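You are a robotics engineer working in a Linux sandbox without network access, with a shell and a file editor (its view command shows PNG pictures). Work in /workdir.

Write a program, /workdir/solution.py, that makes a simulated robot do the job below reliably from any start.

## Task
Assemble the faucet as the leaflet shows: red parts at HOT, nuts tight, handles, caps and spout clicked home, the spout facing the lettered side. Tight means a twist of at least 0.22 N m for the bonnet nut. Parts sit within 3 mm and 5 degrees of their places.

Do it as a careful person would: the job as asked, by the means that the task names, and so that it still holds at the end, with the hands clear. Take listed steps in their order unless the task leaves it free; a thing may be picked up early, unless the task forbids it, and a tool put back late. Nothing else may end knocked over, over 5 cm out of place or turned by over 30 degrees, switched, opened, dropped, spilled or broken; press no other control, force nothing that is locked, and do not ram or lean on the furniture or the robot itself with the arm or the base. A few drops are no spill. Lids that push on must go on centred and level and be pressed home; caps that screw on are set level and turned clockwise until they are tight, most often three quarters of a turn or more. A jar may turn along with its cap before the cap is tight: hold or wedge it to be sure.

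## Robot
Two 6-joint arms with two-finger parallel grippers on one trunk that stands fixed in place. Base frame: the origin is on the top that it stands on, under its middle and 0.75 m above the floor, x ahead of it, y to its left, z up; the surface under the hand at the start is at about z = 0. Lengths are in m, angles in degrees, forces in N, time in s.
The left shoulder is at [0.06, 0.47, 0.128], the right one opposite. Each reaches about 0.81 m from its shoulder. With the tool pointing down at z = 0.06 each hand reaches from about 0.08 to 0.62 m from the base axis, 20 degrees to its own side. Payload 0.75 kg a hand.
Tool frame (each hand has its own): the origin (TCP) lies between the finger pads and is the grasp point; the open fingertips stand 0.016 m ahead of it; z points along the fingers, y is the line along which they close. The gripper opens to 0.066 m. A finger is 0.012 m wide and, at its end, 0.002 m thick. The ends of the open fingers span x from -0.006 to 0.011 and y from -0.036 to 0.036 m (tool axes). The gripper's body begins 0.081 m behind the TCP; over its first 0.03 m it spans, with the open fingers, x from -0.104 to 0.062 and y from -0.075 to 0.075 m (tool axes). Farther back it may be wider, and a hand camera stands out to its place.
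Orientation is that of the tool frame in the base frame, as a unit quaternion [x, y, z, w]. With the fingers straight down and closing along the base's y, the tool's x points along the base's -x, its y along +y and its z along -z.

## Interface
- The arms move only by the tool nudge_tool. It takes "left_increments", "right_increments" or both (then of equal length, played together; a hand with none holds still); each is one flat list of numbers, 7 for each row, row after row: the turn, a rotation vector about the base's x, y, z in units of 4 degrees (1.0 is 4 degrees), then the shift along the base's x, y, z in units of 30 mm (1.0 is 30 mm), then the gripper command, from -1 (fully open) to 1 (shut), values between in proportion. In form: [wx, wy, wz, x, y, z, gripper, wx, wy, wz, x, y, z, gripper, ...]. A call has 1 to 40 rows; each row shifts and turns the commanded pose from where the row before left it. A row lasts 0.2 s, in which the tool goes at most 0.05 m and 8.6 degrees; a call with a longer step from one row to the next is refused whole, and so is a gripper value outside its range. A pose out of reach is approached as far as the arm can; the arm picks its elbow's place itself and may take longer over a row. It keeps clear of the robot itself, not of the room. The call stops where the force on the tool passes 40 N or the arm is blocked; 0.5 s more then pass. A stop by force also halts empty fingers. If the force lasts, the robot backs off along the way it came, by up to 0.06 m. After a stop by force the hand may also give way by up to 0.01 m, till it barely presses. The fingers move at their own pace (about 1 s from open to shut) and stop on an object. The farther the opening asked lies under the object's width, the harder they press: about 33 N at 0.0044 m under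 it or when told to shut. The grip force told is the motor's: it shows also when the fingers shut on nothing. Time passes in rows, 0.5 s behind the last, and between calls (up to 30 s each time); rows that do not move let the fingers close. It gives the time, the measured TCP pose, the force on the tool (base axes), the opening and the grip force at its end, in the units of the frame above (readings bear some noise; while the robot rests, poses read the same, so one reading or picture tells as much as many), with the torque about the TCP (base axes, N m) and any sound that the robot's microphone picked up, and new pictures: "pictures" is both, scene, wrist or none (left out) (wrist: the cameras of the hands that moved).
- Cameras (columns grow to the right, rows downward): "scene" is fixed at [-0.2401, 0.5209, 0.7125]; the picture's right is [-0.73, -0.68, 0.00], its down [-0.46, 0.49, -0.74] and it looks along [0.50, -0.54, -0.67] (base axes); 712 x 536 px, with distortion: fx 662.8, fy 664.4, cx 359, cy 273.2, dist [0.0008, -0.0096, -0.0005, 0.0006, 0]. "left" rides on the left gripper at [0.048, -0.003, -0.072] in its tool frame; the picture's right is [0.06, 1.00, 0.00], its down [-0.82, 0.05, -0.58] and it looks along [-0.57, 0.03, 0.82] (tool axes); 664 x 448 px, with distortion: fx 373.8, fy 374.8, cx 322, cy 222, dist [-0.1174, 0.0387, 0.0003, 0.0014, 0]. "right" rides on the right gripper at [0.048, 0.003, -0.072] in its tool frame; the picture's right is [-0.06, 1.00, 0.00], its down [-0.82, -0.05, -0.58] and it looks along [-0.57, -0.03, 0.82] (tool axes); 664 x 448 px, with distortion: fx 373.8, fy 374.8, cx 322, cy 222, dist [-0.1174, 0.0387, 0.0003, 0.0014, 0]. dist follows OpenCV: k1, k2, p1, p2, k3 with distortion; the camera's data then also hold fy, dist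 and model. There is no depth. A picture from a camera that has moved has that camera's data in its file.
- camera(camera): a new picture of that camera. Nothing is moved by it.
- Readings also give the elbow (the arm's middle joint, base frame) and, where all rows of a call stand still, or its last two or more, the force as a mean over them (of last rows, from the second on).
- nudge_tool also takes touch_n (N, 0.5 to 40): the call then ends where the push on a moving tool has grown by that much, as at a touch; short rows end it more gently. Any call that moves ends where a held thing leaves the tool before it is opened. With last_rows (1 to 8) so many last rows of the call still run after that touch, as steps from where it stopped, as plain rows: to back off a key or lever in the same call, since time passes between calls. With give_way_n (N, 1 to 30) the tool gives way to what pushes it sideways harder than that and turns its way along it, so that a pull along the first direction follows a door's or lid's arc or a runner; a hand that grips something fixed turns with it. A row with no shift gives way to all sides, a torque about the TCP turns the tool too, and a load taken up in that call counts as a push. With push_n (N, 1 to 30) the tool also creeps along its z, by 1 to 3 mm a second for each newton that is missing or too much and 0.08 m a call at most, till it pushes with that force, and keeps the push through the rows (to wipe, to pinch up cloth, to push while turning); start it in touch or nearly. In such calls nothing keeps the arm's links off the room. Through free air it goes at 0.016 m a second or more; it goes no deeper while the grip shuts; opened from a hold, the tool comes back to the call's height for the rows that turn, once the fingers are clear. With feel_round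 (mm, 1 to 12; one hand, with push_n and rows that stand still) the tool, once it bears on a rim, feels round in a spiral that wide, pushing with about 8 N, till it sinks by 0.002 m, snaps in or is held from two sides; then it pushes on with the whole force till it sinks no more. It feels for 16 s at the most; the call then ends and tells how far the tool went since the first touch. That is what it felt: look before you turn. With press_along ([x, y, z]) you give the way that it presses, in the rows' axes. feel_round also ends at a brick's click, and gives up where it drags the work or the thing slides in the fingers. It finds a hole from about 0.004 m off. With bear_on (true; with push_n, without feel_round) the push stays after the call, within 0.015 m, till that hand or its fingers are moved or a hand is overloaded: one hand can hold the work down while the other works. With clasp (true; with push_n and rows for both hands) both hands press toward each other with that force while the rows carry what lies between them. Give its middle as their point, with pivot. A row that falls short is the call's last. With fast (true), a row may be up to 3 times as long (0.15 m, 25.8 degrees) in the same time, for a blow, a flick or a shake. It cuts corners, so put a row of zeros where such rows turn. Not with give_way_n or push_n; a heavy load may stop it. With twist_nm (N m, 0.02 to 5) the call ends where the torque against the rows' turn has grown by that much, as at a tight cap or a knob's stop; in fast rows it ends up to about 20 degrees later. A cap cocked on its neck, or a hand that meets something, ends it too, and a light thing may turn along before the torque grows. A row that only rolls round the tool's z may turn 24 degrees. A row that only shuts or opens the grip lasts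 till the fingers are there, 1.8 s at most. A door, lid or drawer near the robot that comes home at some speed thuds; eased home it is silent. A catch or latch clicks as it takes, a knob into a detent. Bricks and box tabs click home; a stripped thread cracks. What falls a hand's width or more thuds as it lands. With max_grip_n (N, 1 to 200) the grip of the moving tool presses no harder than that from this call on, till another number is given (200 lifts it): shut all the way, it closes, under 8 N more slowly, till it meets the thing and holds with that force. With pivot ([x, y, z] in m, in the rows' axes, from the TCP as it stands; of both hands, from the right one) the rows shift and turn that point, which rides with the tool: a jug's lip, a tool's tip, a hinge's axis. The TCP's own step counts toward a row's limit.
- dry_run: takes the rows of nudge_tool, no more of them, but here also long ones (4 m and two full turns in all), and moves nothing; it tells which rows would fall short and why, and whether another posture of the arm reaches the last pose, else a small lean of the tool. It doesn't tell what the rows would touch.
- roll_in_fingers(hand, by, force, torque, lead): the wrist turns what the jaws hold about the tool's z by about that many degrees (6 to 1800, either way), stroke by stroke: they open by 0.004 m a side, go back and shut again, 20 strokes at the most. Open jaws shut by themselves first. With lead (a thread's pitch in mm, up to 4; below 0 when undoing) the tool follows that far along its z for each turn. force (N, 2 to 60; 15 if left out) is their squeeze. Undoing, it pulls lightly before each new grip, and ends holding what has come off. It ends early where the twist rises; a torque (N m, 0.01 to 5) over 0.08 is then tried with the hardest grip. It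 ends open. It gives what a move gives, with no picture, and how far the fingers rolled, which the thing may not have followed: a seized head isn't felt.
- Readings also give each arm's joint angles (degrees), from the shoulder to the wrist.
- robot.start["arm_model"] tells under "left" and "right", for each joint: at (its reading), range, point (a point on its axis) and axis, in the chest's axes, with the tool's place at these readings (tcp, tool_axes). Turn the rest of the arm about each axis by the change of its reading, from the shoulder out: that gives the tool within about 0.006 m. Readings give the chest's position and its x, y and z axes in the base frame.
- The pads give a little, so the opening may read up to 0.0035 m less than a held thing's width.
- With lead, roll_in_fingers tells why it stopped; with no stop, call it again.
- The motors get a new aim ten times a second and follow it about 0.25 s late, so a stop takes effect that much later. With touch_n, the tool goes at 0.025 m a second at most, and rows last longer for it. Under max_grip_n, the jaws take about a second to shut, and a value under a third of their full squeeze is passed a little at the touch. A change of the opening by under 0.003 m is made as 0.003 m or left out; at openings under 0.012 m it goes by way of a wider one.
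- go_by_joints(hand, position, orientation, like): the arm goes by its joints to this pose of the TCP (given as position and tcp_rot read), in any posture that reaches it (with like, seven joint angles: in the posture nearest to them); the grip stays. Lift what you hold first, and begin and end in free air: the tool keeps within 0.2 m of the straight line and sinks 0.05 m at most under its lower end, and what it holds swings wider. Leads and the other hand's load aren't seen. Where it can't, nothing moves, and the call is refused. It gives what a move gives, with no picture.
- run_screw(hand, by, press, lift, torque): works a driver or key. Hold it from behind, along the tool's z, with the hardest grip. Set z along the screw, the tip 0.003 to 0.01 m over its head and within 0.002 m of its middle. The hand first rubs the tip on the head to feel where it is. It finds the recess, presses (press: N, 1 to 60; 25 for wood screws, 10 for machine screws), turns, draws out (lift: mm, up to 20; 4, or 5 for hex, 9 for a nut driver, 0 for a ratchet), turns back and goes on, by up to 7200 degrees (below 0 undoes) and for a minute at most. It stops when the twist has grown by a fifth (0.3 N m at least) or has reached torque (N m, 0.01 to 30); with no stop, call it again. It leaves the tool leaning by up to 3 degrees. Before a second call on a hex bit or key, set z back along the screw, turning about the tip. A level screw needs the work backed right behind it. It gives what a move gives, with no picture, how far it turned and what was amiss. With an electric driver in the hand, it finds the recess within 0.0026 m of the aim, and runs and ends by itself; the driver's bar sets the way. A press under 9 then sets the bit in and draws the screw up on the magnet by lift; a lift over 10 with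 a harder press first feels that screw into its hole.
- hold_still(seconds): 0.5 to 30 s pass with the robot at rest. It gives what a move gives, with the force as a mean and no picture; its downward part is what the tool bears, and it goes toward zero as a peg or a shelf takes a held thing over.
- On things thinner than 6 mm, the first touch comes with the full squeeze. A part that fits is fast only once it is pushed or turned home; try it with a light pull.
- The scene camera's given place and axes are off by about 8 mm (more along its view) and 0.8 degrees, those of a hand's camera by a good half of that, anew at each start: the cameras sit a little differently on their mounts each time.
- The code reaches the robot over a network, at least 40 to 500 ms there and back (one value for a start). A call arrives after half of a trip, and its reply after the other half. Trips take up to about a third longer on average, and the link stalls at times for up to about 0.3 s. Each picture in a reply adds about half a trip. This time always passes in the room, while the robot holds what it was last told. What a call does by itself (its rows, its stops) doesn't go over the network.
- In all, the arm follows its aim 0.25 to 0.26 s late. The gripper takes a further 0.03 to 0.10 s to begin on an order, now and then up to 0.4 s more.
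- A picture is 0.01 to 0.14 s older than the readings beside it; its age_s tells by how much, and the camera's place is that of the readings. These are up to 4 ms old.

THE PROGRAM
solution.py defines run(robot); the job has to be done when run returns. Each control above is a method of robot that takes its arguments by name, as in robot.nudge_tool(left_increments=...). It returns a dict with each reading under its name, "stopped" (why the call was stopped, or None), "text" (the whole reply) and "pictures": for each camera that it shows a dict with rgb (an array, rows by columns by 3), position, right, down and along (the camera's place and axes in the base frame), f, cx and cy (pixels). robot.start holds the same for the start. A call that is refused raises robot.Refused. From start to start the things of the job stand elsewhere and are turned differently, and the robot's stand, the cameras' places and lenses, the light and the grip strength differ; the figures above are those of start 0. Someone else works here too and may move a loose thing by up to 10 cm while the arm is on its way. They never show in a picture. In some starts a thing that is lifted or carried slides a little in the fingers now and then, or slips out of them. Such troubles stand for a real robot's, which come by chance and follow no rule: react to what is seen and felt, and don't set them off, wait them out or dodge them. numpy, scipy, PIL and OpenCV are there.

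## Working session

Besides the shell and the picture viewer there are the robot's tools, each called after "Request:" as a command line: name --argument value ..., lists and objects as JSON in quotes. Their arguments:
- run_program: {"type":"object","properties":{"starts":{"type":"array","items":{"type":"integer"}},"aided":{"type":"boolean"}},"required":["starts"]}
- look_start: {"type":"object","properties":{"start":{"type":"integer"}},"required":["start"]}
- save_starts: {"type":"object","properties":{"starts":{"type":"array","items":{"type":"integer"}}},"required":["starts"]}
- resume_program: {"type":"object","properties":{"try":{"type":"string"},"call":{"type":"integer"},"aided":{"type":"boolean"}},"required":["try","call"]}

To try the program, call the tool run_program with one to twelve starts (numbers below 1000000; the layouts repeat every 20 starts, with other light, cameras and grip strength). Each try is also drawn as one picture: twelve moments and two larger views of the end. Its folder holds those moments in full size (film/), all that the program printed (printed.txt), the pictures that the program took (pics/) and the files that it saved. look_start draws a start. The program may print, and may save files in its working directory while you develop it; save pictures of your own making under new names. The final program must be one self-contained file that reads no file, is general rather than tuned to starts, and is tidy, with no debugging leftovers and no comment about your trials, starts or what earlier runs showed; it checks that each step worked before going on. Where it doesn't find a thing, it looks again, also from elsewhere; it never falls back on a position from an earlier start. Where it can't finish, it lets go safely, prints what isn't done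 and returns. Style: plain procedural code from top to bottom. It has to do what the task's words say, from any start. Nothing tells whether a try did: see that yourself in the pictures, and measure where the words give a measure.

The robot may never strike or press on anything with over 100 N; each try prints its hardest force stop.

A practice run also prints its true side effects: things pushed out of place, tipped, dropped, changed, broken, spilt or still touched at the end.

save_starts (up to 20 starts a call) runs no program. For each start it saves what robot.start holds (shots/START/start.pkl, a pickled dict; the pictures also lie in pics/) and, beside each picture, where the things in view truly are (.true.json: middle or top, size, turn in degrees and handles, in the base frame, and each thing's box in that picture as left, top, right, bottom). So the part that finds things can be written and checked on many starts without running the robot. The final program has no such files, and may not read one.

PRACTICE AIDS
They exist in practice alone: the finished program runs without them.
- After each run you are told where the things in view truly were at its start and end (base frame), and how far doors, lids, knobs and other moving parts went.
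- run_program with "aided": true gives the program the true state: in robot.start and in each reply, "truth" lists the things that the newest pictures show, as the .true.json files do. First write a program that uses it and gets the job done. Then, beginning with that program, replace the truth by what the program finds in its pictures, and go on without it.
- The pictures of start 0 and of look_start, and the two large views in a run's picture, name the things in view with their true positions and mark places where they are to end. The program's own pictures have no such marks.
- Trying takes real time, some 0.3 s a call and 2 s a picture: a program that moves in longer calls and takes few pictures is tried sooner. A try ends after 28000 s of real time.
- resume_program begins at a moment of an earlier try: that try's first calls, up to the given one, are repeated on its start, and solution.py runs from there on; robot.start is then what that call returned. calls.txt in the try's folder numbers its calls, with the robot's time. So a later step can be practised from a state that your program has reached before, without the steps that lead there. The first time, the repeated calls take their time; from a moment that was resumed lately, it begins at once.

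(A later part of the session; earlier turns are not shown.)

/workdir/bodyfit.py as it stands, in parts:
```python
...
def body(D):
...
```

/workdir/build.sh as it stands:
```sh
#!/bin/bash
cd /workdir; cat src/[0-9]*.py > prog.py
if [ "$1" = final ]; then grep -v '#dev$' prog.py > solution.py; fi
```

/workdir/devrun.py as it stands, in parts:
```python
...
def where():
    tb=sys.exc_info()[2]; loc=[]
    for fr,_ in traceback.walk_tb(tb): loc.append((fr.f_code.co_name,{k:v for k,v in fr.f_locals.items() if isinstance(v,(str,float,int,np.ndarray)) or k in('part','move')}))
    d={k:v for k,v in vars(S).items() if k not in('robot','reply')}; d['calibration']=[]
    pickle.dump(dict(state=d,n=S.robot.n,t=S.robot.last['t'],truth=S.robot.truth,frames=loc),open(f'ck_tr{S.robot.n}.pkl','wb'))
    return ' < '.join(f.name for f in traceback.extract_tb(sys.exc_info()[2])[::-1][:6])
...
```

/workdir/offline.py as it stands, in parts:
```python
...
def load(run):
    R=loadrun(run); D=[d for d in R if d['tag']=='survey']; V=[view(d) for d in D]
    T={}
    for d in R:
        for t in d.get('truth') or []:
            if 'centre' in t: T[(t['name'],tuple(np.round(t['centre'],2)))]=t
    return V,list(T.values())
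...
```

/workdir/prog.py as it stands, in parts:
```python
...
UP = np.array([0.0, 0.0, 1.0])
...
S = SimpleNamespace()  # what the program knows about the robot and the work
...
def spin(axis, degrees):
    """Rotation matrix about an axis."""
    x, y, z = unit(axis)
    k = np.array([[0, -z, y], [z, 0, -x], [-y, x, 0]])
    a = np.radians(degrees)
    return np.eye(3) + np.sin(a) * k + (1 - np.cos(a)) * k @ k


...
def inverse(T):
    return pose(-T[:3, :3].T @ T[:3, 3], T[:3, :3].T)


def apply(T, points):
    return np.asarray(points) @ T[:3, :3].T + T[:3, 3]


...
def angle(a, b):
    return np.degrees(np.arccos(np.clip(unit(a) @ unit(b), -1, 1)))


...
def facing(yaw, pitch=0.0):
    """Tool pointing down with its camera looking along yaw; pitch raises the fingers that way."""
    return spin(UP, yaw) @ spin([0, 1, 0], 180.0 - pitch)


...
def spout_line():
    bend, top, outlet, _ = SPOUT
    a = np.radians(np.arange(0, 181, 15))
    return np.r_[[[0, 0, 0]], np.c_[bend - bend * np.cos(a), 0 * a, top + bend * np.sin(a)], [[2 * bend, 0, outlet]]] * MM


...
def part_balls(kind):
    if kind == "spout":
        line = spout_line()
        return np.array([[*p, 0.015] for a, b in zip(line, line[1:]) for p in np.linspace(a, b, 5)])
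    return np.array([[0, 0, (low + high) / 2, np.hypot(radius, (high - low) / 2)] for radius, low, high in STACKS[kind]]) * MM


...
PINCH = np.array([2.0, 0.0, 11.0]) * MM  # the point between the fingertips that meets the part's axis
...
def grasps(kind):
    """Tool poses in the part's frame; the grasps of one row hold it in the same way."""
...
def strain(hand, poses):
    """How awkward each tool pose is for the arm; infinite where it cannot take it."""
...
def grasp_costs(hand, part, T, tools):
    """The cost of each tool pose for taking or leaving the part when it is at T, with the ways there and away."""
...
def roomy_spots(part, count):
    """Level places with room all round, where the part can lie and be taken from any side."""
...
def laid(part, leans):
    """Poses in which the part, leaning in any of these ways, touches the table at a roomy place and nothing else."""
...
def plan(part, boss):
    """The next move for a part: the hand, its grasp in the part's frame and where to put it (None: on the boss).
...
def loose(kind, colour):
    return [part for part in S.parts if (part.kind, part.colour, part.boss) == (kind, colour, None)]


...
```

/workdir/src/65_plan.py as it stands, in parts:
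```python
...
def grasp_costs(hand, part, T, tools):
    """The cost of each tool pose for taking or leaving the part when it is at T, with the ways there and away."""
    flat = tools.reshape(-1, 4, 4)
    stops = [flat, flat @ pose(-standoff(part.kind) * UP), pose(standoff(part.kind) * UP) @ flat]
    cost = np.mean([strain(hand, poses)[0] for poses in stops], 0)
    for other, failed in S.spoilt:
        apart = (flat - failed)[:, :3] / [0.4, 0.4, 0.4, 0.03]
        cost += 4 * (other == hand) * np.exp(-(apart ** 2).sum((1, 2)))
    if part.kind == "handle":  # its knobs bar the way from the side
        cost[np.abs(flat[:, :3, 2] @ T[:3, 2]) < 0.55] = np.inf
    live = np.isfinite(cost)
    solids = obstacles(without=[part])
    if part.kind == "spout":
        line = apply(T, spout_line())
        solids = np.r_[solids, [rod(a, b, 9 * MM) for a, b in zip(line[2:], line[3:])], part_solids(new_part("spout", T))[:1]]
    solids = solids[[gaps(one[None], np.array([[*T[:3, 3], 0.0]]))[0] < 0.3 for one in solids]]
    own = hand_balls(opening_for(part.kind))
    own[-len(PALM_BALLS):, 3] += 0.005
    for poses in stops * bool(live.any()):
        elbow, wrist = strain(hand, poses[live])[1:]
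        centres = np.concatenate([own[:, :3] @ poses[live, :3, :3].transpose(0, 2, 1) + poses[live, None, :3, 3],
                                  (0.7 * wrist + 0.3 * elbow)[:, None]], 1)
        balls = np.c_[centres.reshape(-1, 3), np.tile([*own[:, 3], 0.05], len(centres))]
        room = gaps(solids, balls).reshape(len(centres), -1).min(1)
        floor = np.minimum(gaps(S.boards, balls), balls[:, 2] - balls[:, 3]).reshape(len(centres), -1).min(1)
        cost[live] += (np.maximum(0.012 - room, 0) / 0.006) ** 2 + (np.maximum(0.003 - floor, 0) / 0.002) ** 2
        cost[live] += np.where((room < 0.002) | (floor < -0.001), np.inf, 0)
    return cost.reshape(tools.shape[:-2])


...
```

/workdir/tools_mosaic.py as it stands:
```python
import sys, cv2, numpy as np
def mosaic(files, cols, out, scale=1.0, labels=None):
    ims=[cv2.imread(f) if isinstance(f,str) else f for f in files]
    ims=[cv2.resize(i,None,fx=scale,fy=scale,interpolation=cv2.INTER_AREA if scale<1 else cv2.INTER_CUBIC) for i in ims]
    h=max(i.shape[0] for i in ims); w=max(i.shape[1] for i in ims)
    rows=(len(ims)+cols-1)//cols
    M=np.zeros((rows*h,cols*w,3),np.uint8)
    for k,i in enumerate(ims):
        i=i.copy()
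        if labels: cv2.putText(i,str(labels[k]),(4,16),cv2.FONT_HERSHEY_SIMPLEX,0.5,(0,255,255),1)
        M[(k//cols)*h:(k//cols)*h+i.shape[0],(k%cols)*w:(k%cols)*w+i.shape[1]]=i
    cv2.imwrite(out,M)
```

```bash
cd /workdir && cat > tmp/t.py <<'E'
import sys; sys.path.insert(0,'/workdir')
from offline import *
c=pickle.load(open('runs/039_start134/ck_step11.pkl','rb')); vars(S).update(c['state'])
part=p=loose('spout',None)[0]; m=plan(p,'middle'); arm=a=S.arm[m.hand]; a.held=p; p.hand=hand=m.hand
print(np.array(roomy_spots(p,3)),S.body[:3,3],S.holder[:3,3],hand)
centre = part_balls('spout')[:, :3].mean(0)
for g in [m.grasp]+list(grasps('spout')[[40,200,400,700,900],0]):
    a.grip=inverse(g); t=time.time(); print(apply(g,PINCH),angle(g[:3,2],-UP),g[:3,1])
    leans = [facing(0, pitch) @ spin([1, 0, 0], roll) @ arm.grip[:3, :3] for pitch in range(-50, 51, 10) for roll in range(-40, 41, 20)]
    L=sorted(laid(part, leans), key=lambda T: apply(T, centre)[2]); 
    C=np.array([grasp_costs(hand, part, T, T @ inverse(arm.grip)) for T in L])
    St=strain(hand,np.array(L)@inverse(arm.grip))[0]
    print(len(L),np.isfinite(St).sum(),np.isfinite(C).sum(),np.sort(C)[:5],[(k,round(apply(L[k],centre)[2]*1e3),round(C[k])) for k in np.where(C<25)[0][:6]],time.time()-t)
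E
python3 - < tmp/t.py;  cat tmp/cover1.txt tmp/cover2.txt | grep -E "NONE|NOPLACE"
```

```text
[[ 0.43 -0.44  0.01]
 [ 0.15 -0.1   0.  ]
 [ 0.37 -0.42  0.01]] [ 0.31 -0.07  0.  ] [ 0.44 -0.3   0.  ] right
[0.   0.   0.12] 5.000000001324752 [0. 1. 0.]
1229 791 237 [1.73 1.74 1.75 1.75 1.75] [(np.int64(24), 76, 7), (np.int64(25), 76, 7), (np.int64(30), 77, 9), (np.int64(31), 77, 9), (np.int64(33), 77, 8), (np.int64(34), 77, 9)] 9.67747449874878
[0.   0.   0.07] 40.00000000023842 [-0.26  0.97  0.  ]
1238 821 0 [inf inf inf inf inf] [] 9.082134008407593
[0.   0.   0.07] 40.000000000156234 [-0.71 -0.71  0.  ]
1210 805 0 [inf inf inf inf inf] [] 9.797681331634521
[0.   0.   0.07] 50.0000000002051 [0.87 0.5  0.  ]
1156 781 0 [inf inf inf inf inf] [] 7.437231063842773
[0.   0.   0.09] 20.000000000343267 [ 0.97 -0.26  0.  ]
1182 803 0 [inf inf inf inf inf] [] 5.578068733215332
[0.  0.  0.1] 10.00000000065104 [-0.71 -0.71  0.  ]
1191 802 0 [inf inf inf inf inf] [] 6.195743799209595
nut 90 139 cold [-83.  96.] room 8 first [0 0] NONE 0
sleeve 90 123 middle [ -12. -170.] room 7 first [0 0] NONE 1
spout 90 144 middle [ 155. -208.] room 2 first [0 0] NONE 6
spout 90 144 middle [  88. -156.] room 2 first [ 0 10] NONE 5
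spout 90 135 middle [-131.  -71.] room 33 first [0 0] NONE 0
spout 90 135 middle [ 134. -177.] room 20 first [0 0] NONE 0
spout 90 124 middle [-138. -123.] room 71 first [ 0 18] NONE 5
cap 90 137 hot [ 72. 114.] room 6 first [0 0] NONE 0
cap 170 122 hot [  69. -100.] room 4 first [ 0 10] NONE 3
valve 90 144 cold [77. -2.] room 7 first [0 0] NONE 0
valve 90 147 cold [ 79. 182.] room 7 first [0 0] NONE 0
```

```bash
cd /workdir && sed -i 's/    if part.kind == "spout":\n        line/XX/' src/65_plan.py && python3 - <<'E'
def sub(f,a,b):
    s=open(f).read(); assert s.count(a)==1,(f,a,s.count(a)); open(f,'w').write(s.replace(a,b))
sub('src/65_plan.py','''    if part.kind == "spout":
        line = apply(T, spout_line())
''','''    if part.kind == "spout" and part.hand is None:
        line = apply(T, spout_line())
''')
E
./build.sh; python3 - < tmp/t.py; sed -i 's/handle 108 108/handle 100 103/; s/handle 108/handle 100/' tmp/scen.txt; cat tmp/cover1.txt tmp/cover2.txt | grep -c .; pgrep -f "python3 -" | wc -l
```

```text
[[ 0.43 -0.44  0.01]
 [ 0.15 -0.1   0.  ]
 [ 0.37 -0.42  0.01]] [ 0.31 -0.07  0.  ] [ 0.44 -0.3   0.  ] right
[0.   0.   0.12] 5.000000001324752 [0. 1. 0.]
1229 791 619 [0.   0.   0.   0.01 0.02] [(np.int64(24), 76, 6), (np.int64(25), 76, 5), (np.int64(30), 77, 6), (np.int64(31), 77, 6), (np.int64(33), 77, 6), (np.int64(34), 77, 6)] 4.098978519439697
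[0.   0.   0.07] 40.00000000023842 [-0.26  0.97  0.  ]
1238 821 702 [0.   0.   0.01 0.01 0.02] [(np.int64(50), 64, 9), (np.int64(57), 66, 6), (np.int64(64), 66, 6), (np.int64(66), 66, 6), (np.int64(67), 66, 9), (np.int64(77), 66, 8)] 4.035627126693726
[0.   0.   0.07] 40.000000000156234 [-0.71 -0.71  0.  ]
1210 805 664 [0.   0.   0.   0.01 0.01] [(np.int64(28), 44, 6), (np.int64(30), 44, 5), (np.int64(31), 44, 7), (np.int64(33), 44, 5), (np.int64(35), 44, 6), (np.int64(70), 59, 5)] 3.9190514087677
[0.   0.   0.07] 50.0000000002051 [0.87 0.5  0.  ]
1156 781 672 [0.   0.   0.01 0.01 0.02] [(np.int64(6), 19, 6), (np.int64(12), 19, 6), (np.int64(17), 19, 9), (np.int64(23), 21, 10), (np.int64(39), 27, 6), (np.int64(41), 28, 5)] 3.7976627349853516
[0.   0.   0.09] 20.000000000343267 [ 0.97 -0.26  0.  ]
1182 803 649 [0.   0.   0.01 0.01 0.02] [(np.int64(1), 48, 8), (np.int64(15), 55, 5), (np.int64(17), 56, 6), (np.int64(19), 56, 6), (np.int64(23), 56, 10), (np.int64(24), 56, 6)] 3.9651741981506348
[0.  0.  0.1] 10.00000000065104 [-0.71 -0.71  0.  ]
1191 802 641 [0.   0.   0.01 0.01 0.02] [(np.int64(20), 63, 6), (np.int64(22), 63, 6), (np.int64(26), 63, 5), (np.int64(27), 63, 6), (np.int64(29), 63, 7), (np.int64(32), 63, 6)] 3.965344190597534
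108
0
```

```bash
cd /workdir && cp solution_flip.py solution.py && rm -f /tmp/claim_* && grep -E "NONE|NOPLACE" tmp/cover1.txt tmp/cover2.txt
```

```text
tmp/cover1.txt:nut 90 139 cold [-83.  96.] room 8 first [0 0] NONE 0
tmp/cover1.txt:sleeve 90 123 middle [ -12. -170.] room 7 first [0 0] NONE 1
tmp/cover2.txt:spout 90 144 middle [ 155. -208.] room 2 first [0 0] NONE 6
tmp/cover2.txt:spout 90 144 middle [  88. -156.] room 2 first [ 0 10] NONE 5
tmp/cover2.txt:spout 90 135 middle [-131.  -71.] room 33 first [0 0] NONE 0
tmp/cover2.txt:spout 90 135 middle [ 134. -177.] room 20 first [0 0] NONE 0
tmp/cover2.txt:spout 90 124 middle [-138. -123.] room 71 first [ 0 18] NONE 5
tmp/cover2.txt:cap 90 137 hot [ 72. 114.] room 6 first [0 0] NONE 0
tmp/cover2.txt:cap 170 122 hot [  69. -100.] room 4 first [ 0 10] NONE 3
tmp/cover2.txt:valve 90 144 cold [77. -2.] room 7 first [0 0] NONE 0
tmp/cover2.txt:valve 90 147 cold [ 79. 182.] room 7 first [0 0] NONE 0
```

Request:
run_program --starts '[200,201,202,203,204,205,206,207,208,209,210,211]' --aided true

```text
start 200: the program ran to its end; ended at 187 s after 74 calls; force stops 0; side effects: none; picture: runs/041_start200/film.png
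truly, at the start (base frame, m): faucet body middle [0.26, -0.02, 0.04], turned -90.0 degrees; hot valve middle [0.354, 0.219, 0.035], turned -69.0 degrees; bell cover middle [0.415, 0.171, 0.026], turned -165.0 degrees; cold valve middle [0.185, 0.178, 0.035], turned 103.0 degrees; bell cover middle [0.158, 0.317, 0.024], turned -9.0 degrees; spout sleeve middle [0.206, -0.391, 0.02], turned -84.0 degrees; bonnet nut middle [0.279, 0.159, 0.016], turned 32.0 degrees; cross handle middle [0.268, -0.214, 0.021], turned 102.0 degrees; hot index cap middle [0.174, -0.305, 0.015], turned -168.0 degrees; bonnet nut middle [0.285, 0.235, 0.016], turned -23.0 degrees; cross handle middle [0.319, -0.381, 0.021], turned -112.0 degrees; cold index cap middle [0.15, -0.238, 0.007], turned 45.0 degrees; gooseneck spout middle [0.388, -0.277, 0.104], turned 1.0 degrees; faucet valve board middle [0.295, 0.27, 0.004], turned -90.0 degrees; faucet leaflet middle [0.564, -0.023, 0.133], turned -90.0 degrees; faucet trim board middle [0.298, -0.304, 0.015], turned -89.0 degrees
truly, at the end (base frame, m): faucet body middle [0.26, -0.02, 0.04], turned -90.0 degrees; hot valve middle [0.354, 0.219, 0.035], turned -69.0 degrees; bell cover middle [0.415, 0.171, 0.026], turned -165.0 degrees; cold valve middle [0.185, 0.178, 0.035], turned 103.0 degrees; bell cover middle [0.158, 0.317, 0.024], turned -9.0 degrees; spout sleeve middle [0.206, -0.391, 0.02], turned -84.0 degrees; bonnet nut middle [0.279, 0.159, 0.016], turned 32.0 degrees; cross handle middle [0.268, -0.214, 0.021], turned 102.0 degrees; hot index cap middle [0.174, -0.305, 0.015], turned -168.0 degrees; bonnet nut middle [0.307, 0.311, 0.027], turned 45.0 degrees; cross handle middle [0.319, -0.381, 0.021], turned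 -112.0 degrees; cold index cap middle [0.15, -0.238, 0.007], turned 45.0 degrees; gooseneck spout middle [0.388, -0.277, 0.104], turned 1.0 degrees; faucet valve board middle [0.295, 0.27, 0.004], turned -90.0 degrees; faucet trim board middle [0.298, -0.304, 0.015], turned -89.0 degrees; checked towel middle [0.591, 0.454, 0.019], its own corners [[0.552, 0.556, 0.001], [0.499, 0.461, 0.001], [0.669, 0.401, 0.01], [0.672, 0.435, 0.001]], 22% lying open

start 201: the program ran to its end; ended at 402 s after 190 calls; force stops 0; side effects: none; picture: runs/041_start201/film.png
truly, at the start (base frame, m): faucet body middle [0.31, -0.07, 0.04], turned -90.0 degrees; hot valve middle [0.453, 0.306, 0.035], turned 9.0 degrees; bell cover middle [0.47, 0.237, 0.026], turned -138.0 degrees; cold valve middle [0.422, 0.052, 0.01], turned 2.0 degrees; bell cover middle [0.269, 0.139, 0.026], turned -176.0 degrees; spout sleeve middle [0.224, -0.45, 0.02], turned -1.0 degrees; bonnet nut middle [0.365, 0.204, 0.016], turned -24.0 degrees; cross handle middle [0.361, -0.294, 0.021], turned -97.0 degrees; hot index cap middle [0.231, -0.378, 0.015], turned -86.0 degrees; bonnet nut middle [0.321, 0.289, 0.016], turned -7.0 degrees; cross handle middle [0.327, -0.44, 0.021], turned 83.0 degrees; cold index cap middle [0.277, -0.278, 0.015], turned -97.0 degrees; gooseneck spout middle [0.444, -0.35, 0.104], turned -7.0 degrees; faucet valve board middle [0.345, 0.224, 0.004], turned -90.0 degrees; faucet trim board middle [0.352, -0.363, 0.015], turned -97.0 degrees; faucet leaflet middle [0.621, -0.035, 0.133], turned -91.0 degrees
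truly, at the end (base frame, m): faucet body middle [0.31, -0.07, 0.04], turned -90.0 degrees; hot valve middle [0.453, 0.306, 0.035], turned 9.0 degrees; bell cover middle [0.307, 0.142, 0.026], turned 48.0 degrees; cold valve middle [0.422, 0.052, 0.01], turned 2.0 degrees; bell cover middle [0.456, 0.478, 0.018], turned -145.0 degrees; spout sleeve middle [0.224, -0.45, 0.02], turned -1.0 degrees; bonnet nut middle [0.365, 0.204, 0.016], turned -24.0 degrees; cross handle middle [0.361, -0.294, 0.021], turned -97.0 degrees; hot index cap middle [0.231, -0.378, 0.015], turned -86.0 degrees; bonnet nut middle [0.321, 0.289, 0.016], turned -7.0 degrees; cross handle middle [0.327, -0.44, 0.021], turned 83.0 degrees; cold index cap middle [0.277, -0.278, 0.015], turned -97.0 degrees; gooseneck spout middle [0.444, -0.35, 0.104], turned -7.0 degrees; faucet trim board middle [0.352, -0.363, 0.015], turned -97.0 degrees; faucet valve board middle [0.345, 0.224, 0.004], turned -90.0 degrees; checked towel middle [0.641, 0.404, 0.019], its own corners [[0.602, 0.506, 0.001], [0.548, 0.411, 0.001], [0.719, 0.351, 0.01], [0.722, 0.385, 0.001]], 22% lying open

start 202: the program ran to its end; ended at 293 s after 125 calls; force stops 0; side effects: none; picture: runs/041_start202/film.png
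truly, at the start (base frame, m): faucet body middle [0.31, -0.07, 0.04], turned -90.0 degrees; hot valve middle [0.425, 0.242, 0.035], turned -157.0 degrees; bell cover middle [0.221, 0.191, 0.026], turned -163.0 degrees; cold valve middle [0.362, 0.225, 0.035], turned 146.0 degrees; bell cover middle [0.256, 0.281, 0.026], turned 7.0 degrees; spout sleeve middle [0.221, -0.33, 0.017], turned 49.0 degrees; bonnet nut middle [0.355, 0.128, 0.016], turned -19.0 degrees; cross handle middle [0.351, -0.303, 0.021], turned 174.0 degrees; hot index cap middle [0.277, -0.334, 0.015], turned -92.0 degrees; bonnet nut middle [0.328, 0.297, 0.016], turned 18.0 degrees; cross handle middle [0.362, -0.438, 0.021], turned -45.0 degrees; cold index cap middle [0.238, -0.252, 0.015], turned 41.0 degrees; gooseneck spout middle [0.452, -0.331, 0.104], turned -2.0 degrees; faucet valve board middle [0.344, 0.229, 0.004], turned -83.0 degrees; faucet leaflet middle [0.617, -0.045, 0.133], turned -91.0 degrees; faucet trim board middle [0.362, -0.352, 0.015], turned -92.0 degrees
truly, at the end (base frame, m): faucet body middle [0.31, -0.07, 0.04], turned -90.0 degrees; hot valve middle [0.425, 0.242, 0.035], turned -157.0 degrees; bell cover middle [0.221, 0.191, 0.026], turned -163.0 degrees; cold valve middle [0.362, 0.225, 0.035], turned 146.0 degrees; bell cover middle [0.256, 0.281, 0.026], turned 7.0 degrees; spout sleeve middle [0.176, -0.074, 0.012], turned 39.0 degrees; bonnet nut middle [0.355, 0.128, 0.016], turned -19.0 degrees; cross handle middle [0.351, -0.303, 0.021], turned 174.0 degrees; hot index cap middle [0.277, -0.334, 0.015], turned -92.0 degrees; bonnet nut middle [0.328, 0.297, 0.016], turned 18.0 degrees; cross handle middle [0.362, -0.438, 0.021], turned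 -45.0 degrees; cold index cap middle [0.238, -0.252, 0.015], turned 41.0 degrees; gooseneck spout middle [0.452, -0.331, 0.104], turned -2.0 degrees; faucet valve board middle [0.344, 0.229, 0.004], turned -83.0 degrees; faucet trim board middle [0.362, -0.352, 0.015], turned -92.0 degrees; checked towel middle [0.641, 0.404, 0.019], its own corners [[0.602, 0.506, 0.001], [0.548, 0.411, 0.001], [0.719, 0.351, 0.01], [0.722, 0.385, 0.001]], 22% lying open

start 203: the program ran to its end; ended at 245 s after 94 calls; force stops 0; side effects: none; picture: runs/041_start203/film.png
truly, at the start (base frame, m): faucet body middle [0.31, -0.07, 0.04], turned -90.0 degrees; hot valve middle [0.502, 0.258, 0.01], turned -85.0 degrees; bell cover middle [0.284, 0.311, 0.026], turned 87.0 degrees; cold valve middle [0.282, 0.113, 0.035], turned 105.0 degrees; bell cover middle [0.433, 0.12, 0.026], turned -78.0 degrees; spout sleeve middle [0.3, -0.475, 0.02], turned -70.0 degrees; bonnet nut middle [0.346, 0.121, 0.016], turned 141.0 degrees; cross handle middle [0.335, -0.302, 0.021], turned 116.0 degrees; hot index cap middle [0.198, -0.341, 0.007], turned -135.0 degrees; bonnet nut middle [0.332, 0.235, 0.016], turned -85.0 degrees; cross handle middle [0.354, -0.407, 0.021], turned 2.0 degrees; cold index cap middle [0.196, -0.246, 0.007], turned -136.0 degrees; gooseneck spout middle [0.448, -0.333, 0.104], turned 0.0 degrees; faucet valve board middle [0.332, 0.23, 0.004], turned -85.0 degrees; faucet trim board middle [0.358, -0.357, 0.015], turned -90.0 degrees; faucet leaflet middle [0.625, -0.048, 0.133], turned -92.0 degrees
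truly, at the end (base frame, m): faucet body middle [0.31, -0.07, 0.04], turned -90.0 degrees; hot valve middle [0.502, 0.258, 0.01], turned -85.0 degrees; bell cover middle [0.284, 0.311, 0.026], turned 87.0 degrees; cold valve middle [0.282, 0.113, 0.035], turned 105.0 degrees; bell cover middle [0.433, 0.12, 0.026], turned -78.0 degrees; spout sleeve middle [0.3, -0.475, 0.02], turned -70.0 degrees; bonnet nut middle [0.346, 0.121, 0.016], turned 141.0 degrees; cross handle middle [0.168, -0.16, 0.013], turned -90.0 degrees; hot index cap middle [0.198, -0.341, 0.007], turned -135.0 degrees; bonnet nut middle [0.332, 0.235, 0.016], turned -85.0 degrees; cross handle middle [0.368, -0.379, 0.021], turned -90.0 degrees; cold index cap middle [0.196, -0.246, 0.007], turned -136.0 degrees; gooseneck spout middle [0.447, -0.333, 0.104], turned 0.0 degrees; faucet trim board middle [0.358, -0.357, 0.015], turned -90.0 degrees; faucet valve board middle [0.332, 0.23, 0.004], turned -85.0 degrees; faucet leaflet middle [0.625, -0.048, 0.133], turned -92.0 degrees

start 204: the program ran to its end; ended at 491 s after 184 calls; force stops 0; side effects: none; picture: runs/041_start204/film.png
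truly, at the start (base frame, m): faucet body middle [0.324, -0.067, 0.04], turned -84.0 degrees; hot valve middle [0.365, 0.147, 0.035], turned 60.0 degrees; bell cover middle [0.43, 0.15, 0.026], turned -90.0 degrees; cold valve middle [0.466, 0.209, 0.035], turned -62.0 degrees; bell cover middle [0.408, 0.22, 0.026], turned -166.0 degrees; spout sleeve middle [0.219, -0.385, 0.018], turned 110.0 degrees; bonnet nut middle [0.312, 0.228, 0.016], turned 49.0 degrees; cross handle middle [0.311, -0.302, 0.021], turned -12.0 degrees; hot index cap middle [0.273, -0.382, 0.015], turned -83.0 degrees; bonnet nut middle [0.297, 0.32, 0.016], turned -74.0 degrees; cross handle middle [0.382, -0.387, 0.021], turned 79.0 degrees; cold index cap middle [0.213, -0.327, 0.011], turned -101.0 degrees; gooseneck spout middle [0.446, -0.352, 0.104], turned 7.0 degrees; faucet valve board middle [0.345, 0.22, 0.004], turned -90.0 degrees; faucet leaflet middle [0.615, -0.07, 0.133], turned -90.0 degrees; faucet trim board middle [0.36, -0.387, 0.015], turned -83.0 degrees
truly, at the end (base frame, m): faucet body middle [0.324, -0.067, 0.04], turned -84.0 degrees; hot valve middle [0.365, 0.147, 0.035], turned 60.0 degrees; bell cover middle [0.43, 0.15, 0.026], turned -90.0 degrees; cold valve middle [0.466, 0.209, 0.035], turned -62.0 degrees; bell cover middle [0.408, 0.22, 0.026], turned -166.0 degrees; spout sleeve middle [0.218, -0.385, 0.018], turned 110.0 degrees; bonnet nut middle [0.312, 0.228, 0.016], turned 49.0 degrees; cross handle middle [0.309, -0.302, 0.021], turned -12.0 degrees; hot index cap middle [0.273, -0.382, 0.015], turned -83.0 degrees; bonnet nut middle [0.297, 0.32, 0.016], turned -74.0 degrees; cross handle middle [0.381, -0.387, 0.021], turned 79.0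 degrees; cold index cap middle [0.213, -0.326, 0.011], turned -97.0 degrees; gooseneck spout middle [0.278, -0.071, 0.155], turned -85.0 degrees; faucet trim board middle [0.359, -0.387, 0.015], turned -83.0 degrees; faucet valve board middle [0.345, 0.22, 0.004], turned -90.0 degrees; checked towel middle [0.641, 0.404, 0.019], its own corners [[0.602, 0.506, 0.001], [0.549, 0.411, 0.001], [0.719, 0.351, 0.01], [0.722, 0.385, 0.001]], 22% lying open

start 205: the program ran to its end; ended at 232 s after 90 calls; force stops 0; side effects: none; picture: runs/041_start205/film.png
truly, at the start (base frame, m): faucet body middle [0.275, -0.112, 0.04], turned -96.0 degrees; hot valve middle [0.243, 0.173, 0.035], turned -20.0 degrees; cold valve middle [0.371, 0.074, 0.035], turned 42.0 degrees; bell cover middle [0.412, 0.156, 0.026], turned -178.0 degrees; spout sleeve middle [0.225, -0.532, 0.02], turned 3.0 degrees; bonnet nut middle [0.317, 0.199, 0.016], turned -42.0 degrees; cross handle middle [0.28, -0.355, 0.021], turned 162.0 degrees; hot index cap middle [0.199, -0.411, 0.015], turned -5.0 degrees; bonnet nut middle [0.23, 0.256, 0.016], turned 49.0 degrees; cross handle middle [0.296, -0.439, 0.021], turned -91.0 degrees; cold index cap middle [0.199, -0.359, 0.015], turned -128.0 degrees; gooseneck spout middle [0.387, -0.391, 0.104], turned -1.0 degrees; faucet valve board middle [0.285, 0.188, 0.004], turned -96.0 degrees; faucet leaflet middle [0.559, 0.004, 0.133], turned -87.0 degrees; faucet trim board middle [0.296, -0.414, 0.015], turned -91.0 degrees
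truly, at the end (base frame, m): faucet body middle [0.275, -0.112, 0.04], turned -96.0 degrees; hot valve middle [0.243, 0.173, 0.035], turned -20.0 degrees; bell cover middle [0.416, 0.291, 0.023], turned -177.0 degrees; cold valve middle [0.371, 0.074, 0.035], turned 42.0 degrees; bell cover middle [0.412, 0.156, 0.026], turned -178.0 degrees; spout sleeve middle [0.225, -0.532, 0.02], turned 3.0 degrees; bonnet nut middle [0.317, 0.199, 0.016], turned -42.0 degrees; cross handle middle [0.131, 0.036, 0.013], turned 0.0 degrees; hot index cap middle [0.199, -0.411, 0.015], turned -5.0 degrees; bonnet nut middle [0.23, 0.256, 0.016], turned 49.0 degrees; cross handle middle [0.13, 0.037, 0.038], turned 90.0 degrees; cold index cap middle [0.199, -0.359, 0.015], turned -128.0 degrees; gooseneck spout middle [0.386, -0.391, 0.104], turned -1.0 degrees; faucet valve board middle [0.285, 0.188, 0.004], turned -96.0 degrees; checked towel middle [0.591, 0.354, 0.019], its own corners [[0.552, 0.456, 0.001], [0.498, 0.361, 0.001], [0.669, 0.301, 0.009], [0.67, 0.336, 0.001]], 22% lying open; faucet leaflet middle [0.559, 0.004, 0.133], turned -87.0 degrees

start 206: the program ran to its end; ended at 820 s after 556 calls; force stops 0; side effects: none; picture: runs/041_start206/film.png
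truly, at the start (base frame, m): faucet body middle [0.321, 0.036, 0.04], turned -89.0 degrees; hot valve middle [0.329, 0.414, 0.035], turned 99.0 degrees; bell cover middle [0.439, 0.446, 0.026], turned -114.0 degrees; cold valve middle [0.416, 0.331, 0.035], turned -164.0 degrees; bell cover middle [0.245, 0.389, 0.026], turned -49.0 degrees; spout sleeve middle [0.289, -0.39, 0.02], turned 112.0 degrees; bonnet nut middle [0.309, 0.236, 0.016], turned 91.0 degrees; cross handle middle [0.356, -0.216, 0.021], turned -93.0 degrees; hot index cap middle [0.196, -0.225, 0.007], turned -20.0 degrees; bonnet nut middle [0.333, 0.291, 0.016], turned 83.0 degrees; cross handle middle [0.352, -0.311, 0.021], turned -93.0 degrees; cold index cap middle [0.284, -0.206, 0.015], turned 131.0 degrees; gooseneck spout middle [0.444, -0.266, 0.104], turned -3.0 degrees; faucet valve board middle [0.344, 0.33, 0.004], turned -88.0 degrees; faucet trim board middle [0.353, -0.286, 0.015], turned -93.0 degrees; faucet leaflet middle [0.601, 0.031, 0.133], turned -90.0 degrees
truly, at the end (base frame, m): faucet body middle [0.321, 0.036, 0.04], turned -89.0 degrees; hot valve middle [0.329, 0.414, 0.035], turned 99.0 degrees; bell cover middle [0.439, 0.446, 0.026], turned -114.0 degrees; cold valve middle [0.416, 0.331, 0.035], turned -164.0 degrees; bell cover middle [0.245, 0.389, 0.026], turned -49.0 degrees; spout sleeve middle [0.289, -0.39, 0.02], turned 112.0 degrees; bonnet nut middle [0.309, 0.236, 0.016], turned 91.0 degrees; cross handle middle [0.357, -0.216, 0.021], turned -93.0 degrees; hot index cap middle [0.196, -0.225, 0.007], turned -20.0 degrees; bonnet nut middle [0.333, 0.291, 0.016], turned 83.0 degrees; cross handle middle [0.352, -0.311, 0.021], turned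 -93.0 degrees; cold index cap middle [0.285, -0.205, 0.015], turned 131.0 degrees; gooseneck spout middle [0.274, 0.035, 0.155], turned -90.0 degrees; faucet valve board middle [0.344, 0.33, 0.004], turned -88.0 degrees; faucet trim board middle [0.353, -0.286, 0.015], turned -93.0 degrees; checked towel middle [0.641, 0.504, 0.019], its own corners [[0.602, 0.606, 0.001], [0.549, 0.511, 0.001], [0.719, 0.451, 0.01], [0.722, 0.485, 0.001]], 22% lying open

start 207: the program ran to its end; ended at 645 s after 251 calls; force stops 0; side effects: none; picture: runs/041_start207/film.png
truly, at the start (base frame, m): faucet body middle [0.31, 0.03, 0.04], turned -90.0 degrees; hot valve middle [0.254, 0.346, 0.035], turned 33.0 degrees; bell cover middle [0.432, 0.217, 0.026], turned -159.0 degrees; cold valve middle [0.406, 0.287, 0.035], turned -41.0 degrees; bell cover middle [0.339, 0.432, 0.026], turned -82.0 degrees; spout sleeve middle [0.205, -0.375, 0.018], turned 77.0 degrees; bonnet nut middle [0.352, 0.292, 0.016], turned 126.0 degrees; cross handle middle [0.33, -0.19, 0.021], turned 77.0 degrees; hot index cap middle [0.269, -0.232, 0.015], turned 101.0 degrees; bonnet nut middle [0.354, 0.359, 0.016], turned -113.0 degrees; cross handle middle [0.338, -0.292, 0.021], turned -90.0 degrees; cold index cap middle [0.209, -0.161, 0.015], turned 90.0 degrees; gooseneck spout middle [0.427, -0.242, 0.104], turned 0.0 degrees; faucet valve board middle [0.334, 0.341, 0.004], turned -104.0 degrees; faucet leaflet middle [0.616, 0.129, 0.133], turned -92.0 degrees; faucet trim board middle [0.338, -0.267, 0.015], turned -90.0 degrees
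truly, at the end (base frame, m): faucet body middle [0.31, 0.03, 0.04], turned -90.0 degrees; hot valve middle [0.254, 0.346, 0.035], turned 33.0 degrees; bell cover middle [0.432, 0.217, 0.026], turned -159.0 degrees; cold valve middle [0.406, 0.287, 0.035], turned -41.0 degrees; bell cover middle [0.339, 0.432, 0.026], turned -82.0 degrees; spout sleeve middle [0.205, -0.376, 0.018], turned 77.0 degrees; bonnet nut middle [0.352, 0.292, 0.016], turned 126.0 degrees; cross handle middle [0.33, -0.19, 0.021], turned 77.0 degrees; hot index cap middle [0.269, -0.232, 0.015], turned 101.0 degrees; bonnet nut middle [0.354, 0.359, 0.016], turned -113.0 degrees; cross handle middle [0.206, 0.125, 0.013], turned -179.0 degrees; cold index cap middle [0.209, -0.161, 0.015], turned 90.0 degrees; gooseneck spout middle [0.431, -0.243, 0.104], turned 4.0 degrees; faucet trim board middle [0.338, -0.267, 0.015], turned -90.0 degrees; faucet valve board middle [0.334, 0.341, 0.004], turned -104.0 degrees; salt mill middle [0.69, -0.5, 0.09], turned -90.0 degrees

start 208: the program ran to its end; ended at 2517 s after 1150 calls; force stops 0; side effects: none; picture: runs/041_start208/film.png
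truly, at the start (base frame, m): faucet body middle [0.31, -0.07, 0.04], turned -90.0 degrees; hot valve middle [0.328, 0.277, 0.035], turned -10.0 degrees; bell cover middle [0.267, 0.263, 0.026], turned 41.0 degrees; cold valve middle [0.415, 0.298, 0.035], turned -112.0 degrees; bell cover middle [0.245, 0.177, 0.026], turned 87.0 degrees; spout sleeve middle [0.23, -0.483, 0.017], turned -177.0 degrees; bonnet nut middle [0.365, 0.129, 0.016], turned 107.0 degrees; cross handle middle [0.299, -0.275, 0.021], turned 148.0 degrees; hot index cap middle [0.275, -0.389, 0.015], turned 95.0 degrees; bonnet nut middle [0.356, 0.201, 0.016], turned 25.0 degrees; cross handle middle [0.365, -0.479, 0.021], turned 12.0 degrees; cold index cap middle [0.232, -0.302, 0.012], turned 83.0 degrees; gooseneck spout middle [0.456, -0.352, 0.104], turned -3.0 degrees; faucet valve board middle [0.345, 0.22, 0.004], turned -90.0 degrees; faucet leaflet middle [0.614, -0.122, 0.133], turned -90.0 degrees; faucet trim board middle [0.365, -0.372, 0.015], turned -93.0 degrees
truly, at the end (base frame, m): faucet body middle [0.31, -0.07, 0.04], turned -90.0 degrees; hot valve middle [0.328, 0.277, 0.035], turned -10.0 degrees; bell cover middle [0.267, 0.263, 0.026], turned 41.0 degrees; cold valve middle [0.415, 0.298, 0.035], turned -112.0 degrees; bell cover middle [0.245, 0.177, 0.026], turned 87.0 degrees; spout sleeve middle [0.23, -0.483, 0.017], turned -177.0 degrees; bonnet nut middle [0.365, 0.129, 0.016], turned 107.0 degrees; cross handle middle [0.298, -0.275, 0.021], turned 148.0 degrees; hot index cap middle [0.274, -0.389, 0.015], turned 95.0 degrees; bonnet nut middle [0.356, 0.201, 0.016], turned 25.0 degrees; cross handle middle [0.365, -0.479, 0.021], turned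 12.0 degrees; cold index cap middle [0.231, -0.302, 0.012], turned 83.0 degrees; gooseneck spout middle [0.264, -0.07, 0.155], turned -90.0 degrees; faucet trim board middle [0.364, -0.372, 0.015], turned -93.0 degrees; faucet valve board middle [0.345, 0.22, 0.004], turned -90.0 degrees; faucet leaflet middle [0.614, -0.122, 0.133], turned -90.0 degrees

start 209: the program ran to its end; ended at 437 s after 189 calls; force stops 0; side effects: none; picture: runs/041_start209/film.png
truly, at the start (base frame, m): faucet body middle [0.31, -0.07, 0.04], turned -90.0 degrees; hot valve middle [0.37, 0.246, 0.035], turned -177.0 degrees; bell cover middle [0.455, 0.123, 0.026], turned 77.0 degrees; cold valve middle [0.392, 0.178, 0.035], turned 152.0 degrees; spout sleeve middle [0.273, -0.458, 0.02], turned -45.0 degrees; bonnet nut middle [0.304, 0.179, 0.016], turned 173.0 degrees; cross handle middle [0.298, -0.275, 0.021], turned -42.0 degrees; hot index cap middle [0.259, -0.343, 0.015], turned -94.0 degrees; bonnet nut middle [0.358, 0.335, 0.016], turned -144.0 degrees; cross handle middle [0.354, -0.443, 0.021], turned 155.0 degrees; cold index cap middle [0.19, -0.251, 0.007], turned -168.0 degrees; gooseneck spout middle [0.434, -0.347, 0.104], turned -4.0 degrees; faucet valve board middle [0.345, 0.22, 0.004], turned -90.0 degrees; faucet leaflet middle [0.612, -0.103, 0.133], turned -87.0 degrees; faucet trim board middle [0.343, -0.365, 0.015], turned -94.0 degrees
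truly, at the end (base frame, m): faucet body middle [0.31, -0.07, 0.04], turned -90.0 degrees; bell cover middle [0.455, 0.123, 0.026], turned 77.0 degrees; cold valve middle [0.392, 0.178, 0.035], turned 152.0 degrees; bell cover middle [0.205, 0.276, 0.024], turned 98.0 degrees; spout sleeve middle [0.273, -0.458, 0.02], turned -45.0 degrees; bonnet nut middle [0.373, 0.367, 0.019], turned -89.0 degrees; cross handle middle [0.298, -0.275, 0.021], turned -42.0 degrees; hot index cap middle [0.259, -0.343, 0.015], turned -94.0 degrees; bonnet nut middle [0.357, 0.331, 0.016], turned -147.0 degrees; cross handle middle [0.354, -0.443, 0.021], turned 155.0 degrees; cold index cap middle [0.19, -0.251, 0.007], turned -168.0 degrees; gooseneck spout middle [0.434, -0.347, 0.104], turned -4.0 degrees; faucet valve board middle [0.345, 0.22, 0.004], turned -90.0 degrees; checked towel middle [0.641, 0.404, 0.019], its own corners [[0.602, 0.506, 0.001], [0.548, 0.411, 0.001], [0.719, 0.351, 0.01], [0.722, 0.385, 0.001]], 22% lying open; faucet trim board middle [0.343, -0.365, 0.015], turned -94.0 degrees; faucet leaflet middle [0.612, -0.103, 0.133], turned -87.0 degrees

start 210: the program ran to its end; ended at 300 s after 134 calls; force stops 0; side effects: none; picture: runs/041_start210/film.png
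truly, at the start (base frame, m): faucet body middle [0.31, -0.07, 0.04], turned -90.0 degrees; hot valve middle [0.389, 0.213, 0.035], turned -128.0 degrees; bell cover middle [0.29, 0.121, 0.026], turned -79.0 degrees; cold valve middle [0.52, 0.193, 0.01], turned 94.0 degrees; bell cover middle [0.394, 0.301, 0.026], turned 49.0 degrees; bonnet nut middle [0.355, 0.109, 0.016], turned 76.0 degrees; cross handle middle [0.373, -0.283, 0.021], turned -5.0 degrees; hot index cap middle [0.269, -0.379, 0.015], turned -88.0 degrees; bonnet nut middle [0.29, 0.212, 0.016], turned 105.0 degrees; cross handle middle [0.348, -0.472, 0.021], turned 7.0 degrees; cold index cap middle [0.222, -0.281, 0.015], turned 28.0 degrees; gooseneck spout middle [0.439, -0.328, 0.104], turned 2.0 degrees; faucet valve board middle [0.342, 0.208, 0.004], turned -89.0 degrees; faucet leaflet middle [0.602, -0.162, 0.133], turned -89.0 degrees; faucet trim board middle [0.35, -0.356, 0.015], turned -88.0 degrees
truly, at the end (base frame, m): faucet body middle [0.31, -0.07, 0.04], turned -90.0 degrees; hot valve middle [0.389, 0.213, 0.035], turned -128.0 degrees; bell cover middle [0.29, 0.121, 0.026], turned -79.0 degrees; cold valve middle [0.52, 0.193, 0.01], turned 94.0 degrees; bell cover middle [0.189, 0.06, 0.018], turned -123.0 degrees; spout sleeve middle [0.243, -0.452, 0.02], turned -140.0 degrees; bonnet nut middle [0.355, 0.109, 0.016], turned 76.0 degrees; cross handle middle [0.373, -0.283, 0.021], turned -5.0 degrees; hot index cap middle [0.269, -0.379, 0.015], turned -88.0 degrees; bonnet nut middle [0.29, 0.212, 0.016], turned 105.0 degrees; cross handle middle [0.348, -0.472, 0.021], turned 7.0 degrees; cold index cap middle [0.222, -0.281, 0.015], turned 28.0 degrees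; gooseneck spout middle [0.439, -0.328, 0.104], turned 2.0 degrees; faucet trim board middle [0.35, -0.356, 0.015], turned -88.0 degrees; faucet valve board middle [0.342, 0.208, 0.004], turned -89.0 degrees; faucet leaflet middle [0.602, -0.162, 0.133], turned -89.0 degrees

start 211: the program ran to its end; ended at 223 s after 76 calls; force stops 1, the hardest at 42 N; side effects: none; picture: runs/041_start211/film.png
truly, at the start (base frame, m): faucet body middle [0.31, -0.12, 0.04], turned -90.0 degrees; hot valve middle [0.338, 0.035, 0.028], turned -156.0 degrees; bell cover middle [0.408, 0.073, 0.026], turned 83.0 degrees; cold valve middle [0.238, 0.243, 0.035], turned 144.0 degrees; bell cover middle [0.239, 0.074, 0.026], turned -145.0 degrees; spout sleeve middle [0.205, -0.528, 0.017], turned 176.0 degrees; bonnet nut middle [0.313, 0.105, 0.016], turned -8.0 degrees; cross handle middle [0.366, -0.36, 0.021], turned 89.0 degrees; hot index cap middle [0.3, -0.416, 0.015], turned 179.0 degrees; bonnet nut middle [0.342, 0.244, 0.016], turned 153.0 degrees; cross handle middle [0.358, -0.483, 0.021], turned -77.0 degrees; cold index cap middle [0.225, -0.335, 0.015], turned 135.0 degrees; gooseneck spout middle [0.435, -0.385, 0.104], turned 0.0 degrees; faucet valve board middle [0.338, 0.174, 0.004], turned -87.0 degrees; faucet leaflet middle [0.614, -0.048, 0.133], turned -91.0 degrees; faucet trim board middle [0.345, -0.41, 0.015], turned -90.0 degrees
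truly, at the end (base frame, m): faucet body middle [0.31, -0.12, 0.04], turned -90.0 degrees; hot valve middle [0.338, 0.035, 0.028], turned -156.0 degrees; bell cover middle [0.408, 0.073, 0.026], turned 83.0 degrees; cold valve middle [0.238, 0.243, 0.035], turned 144.0 degrees; bell cover middle [0.239, 0.074, 0.026], turned -145.0 degrees; spout sleeve middle [0.156, -0.177, 0.021], turned -1.0 degrees; bonnet nut middle [0.313, 0.105, 0.016], turned -8.0 degrees; cross handle middle [0.366, -0.36, 0.021], turned 89.0 degrees; hot index cap middle [0.3, -0.416, 0.015], turned 179.0 degrees; bonnet nut middle [0.342, 0.244, 0.016], turned 153.0 degrees; cross handle middle [0.358, -0.483, 0.021], turned -77.0 degrees; cold index cap middle [0.225, -0.335, 0.015], turned 135.0 degrees; gooseneck spout middle [0.435, -0.385, 0.104], turned 0.0 degrees; faucet trim board middle [0.345, -0.41, 0.015], turned -90.0 degrees; faucet valve board middle [0.338, 0.174, 0.004], turned -87.0 degrees; checked towel middle [0.641, 0.354, 0.019], its own corners [[0.602, 0.456, 0.001], [0.548, 0.361, 0.001], [0.719, 0.301, 0.01], [0.722, 0.335, 0.001]], 22% lying open
```

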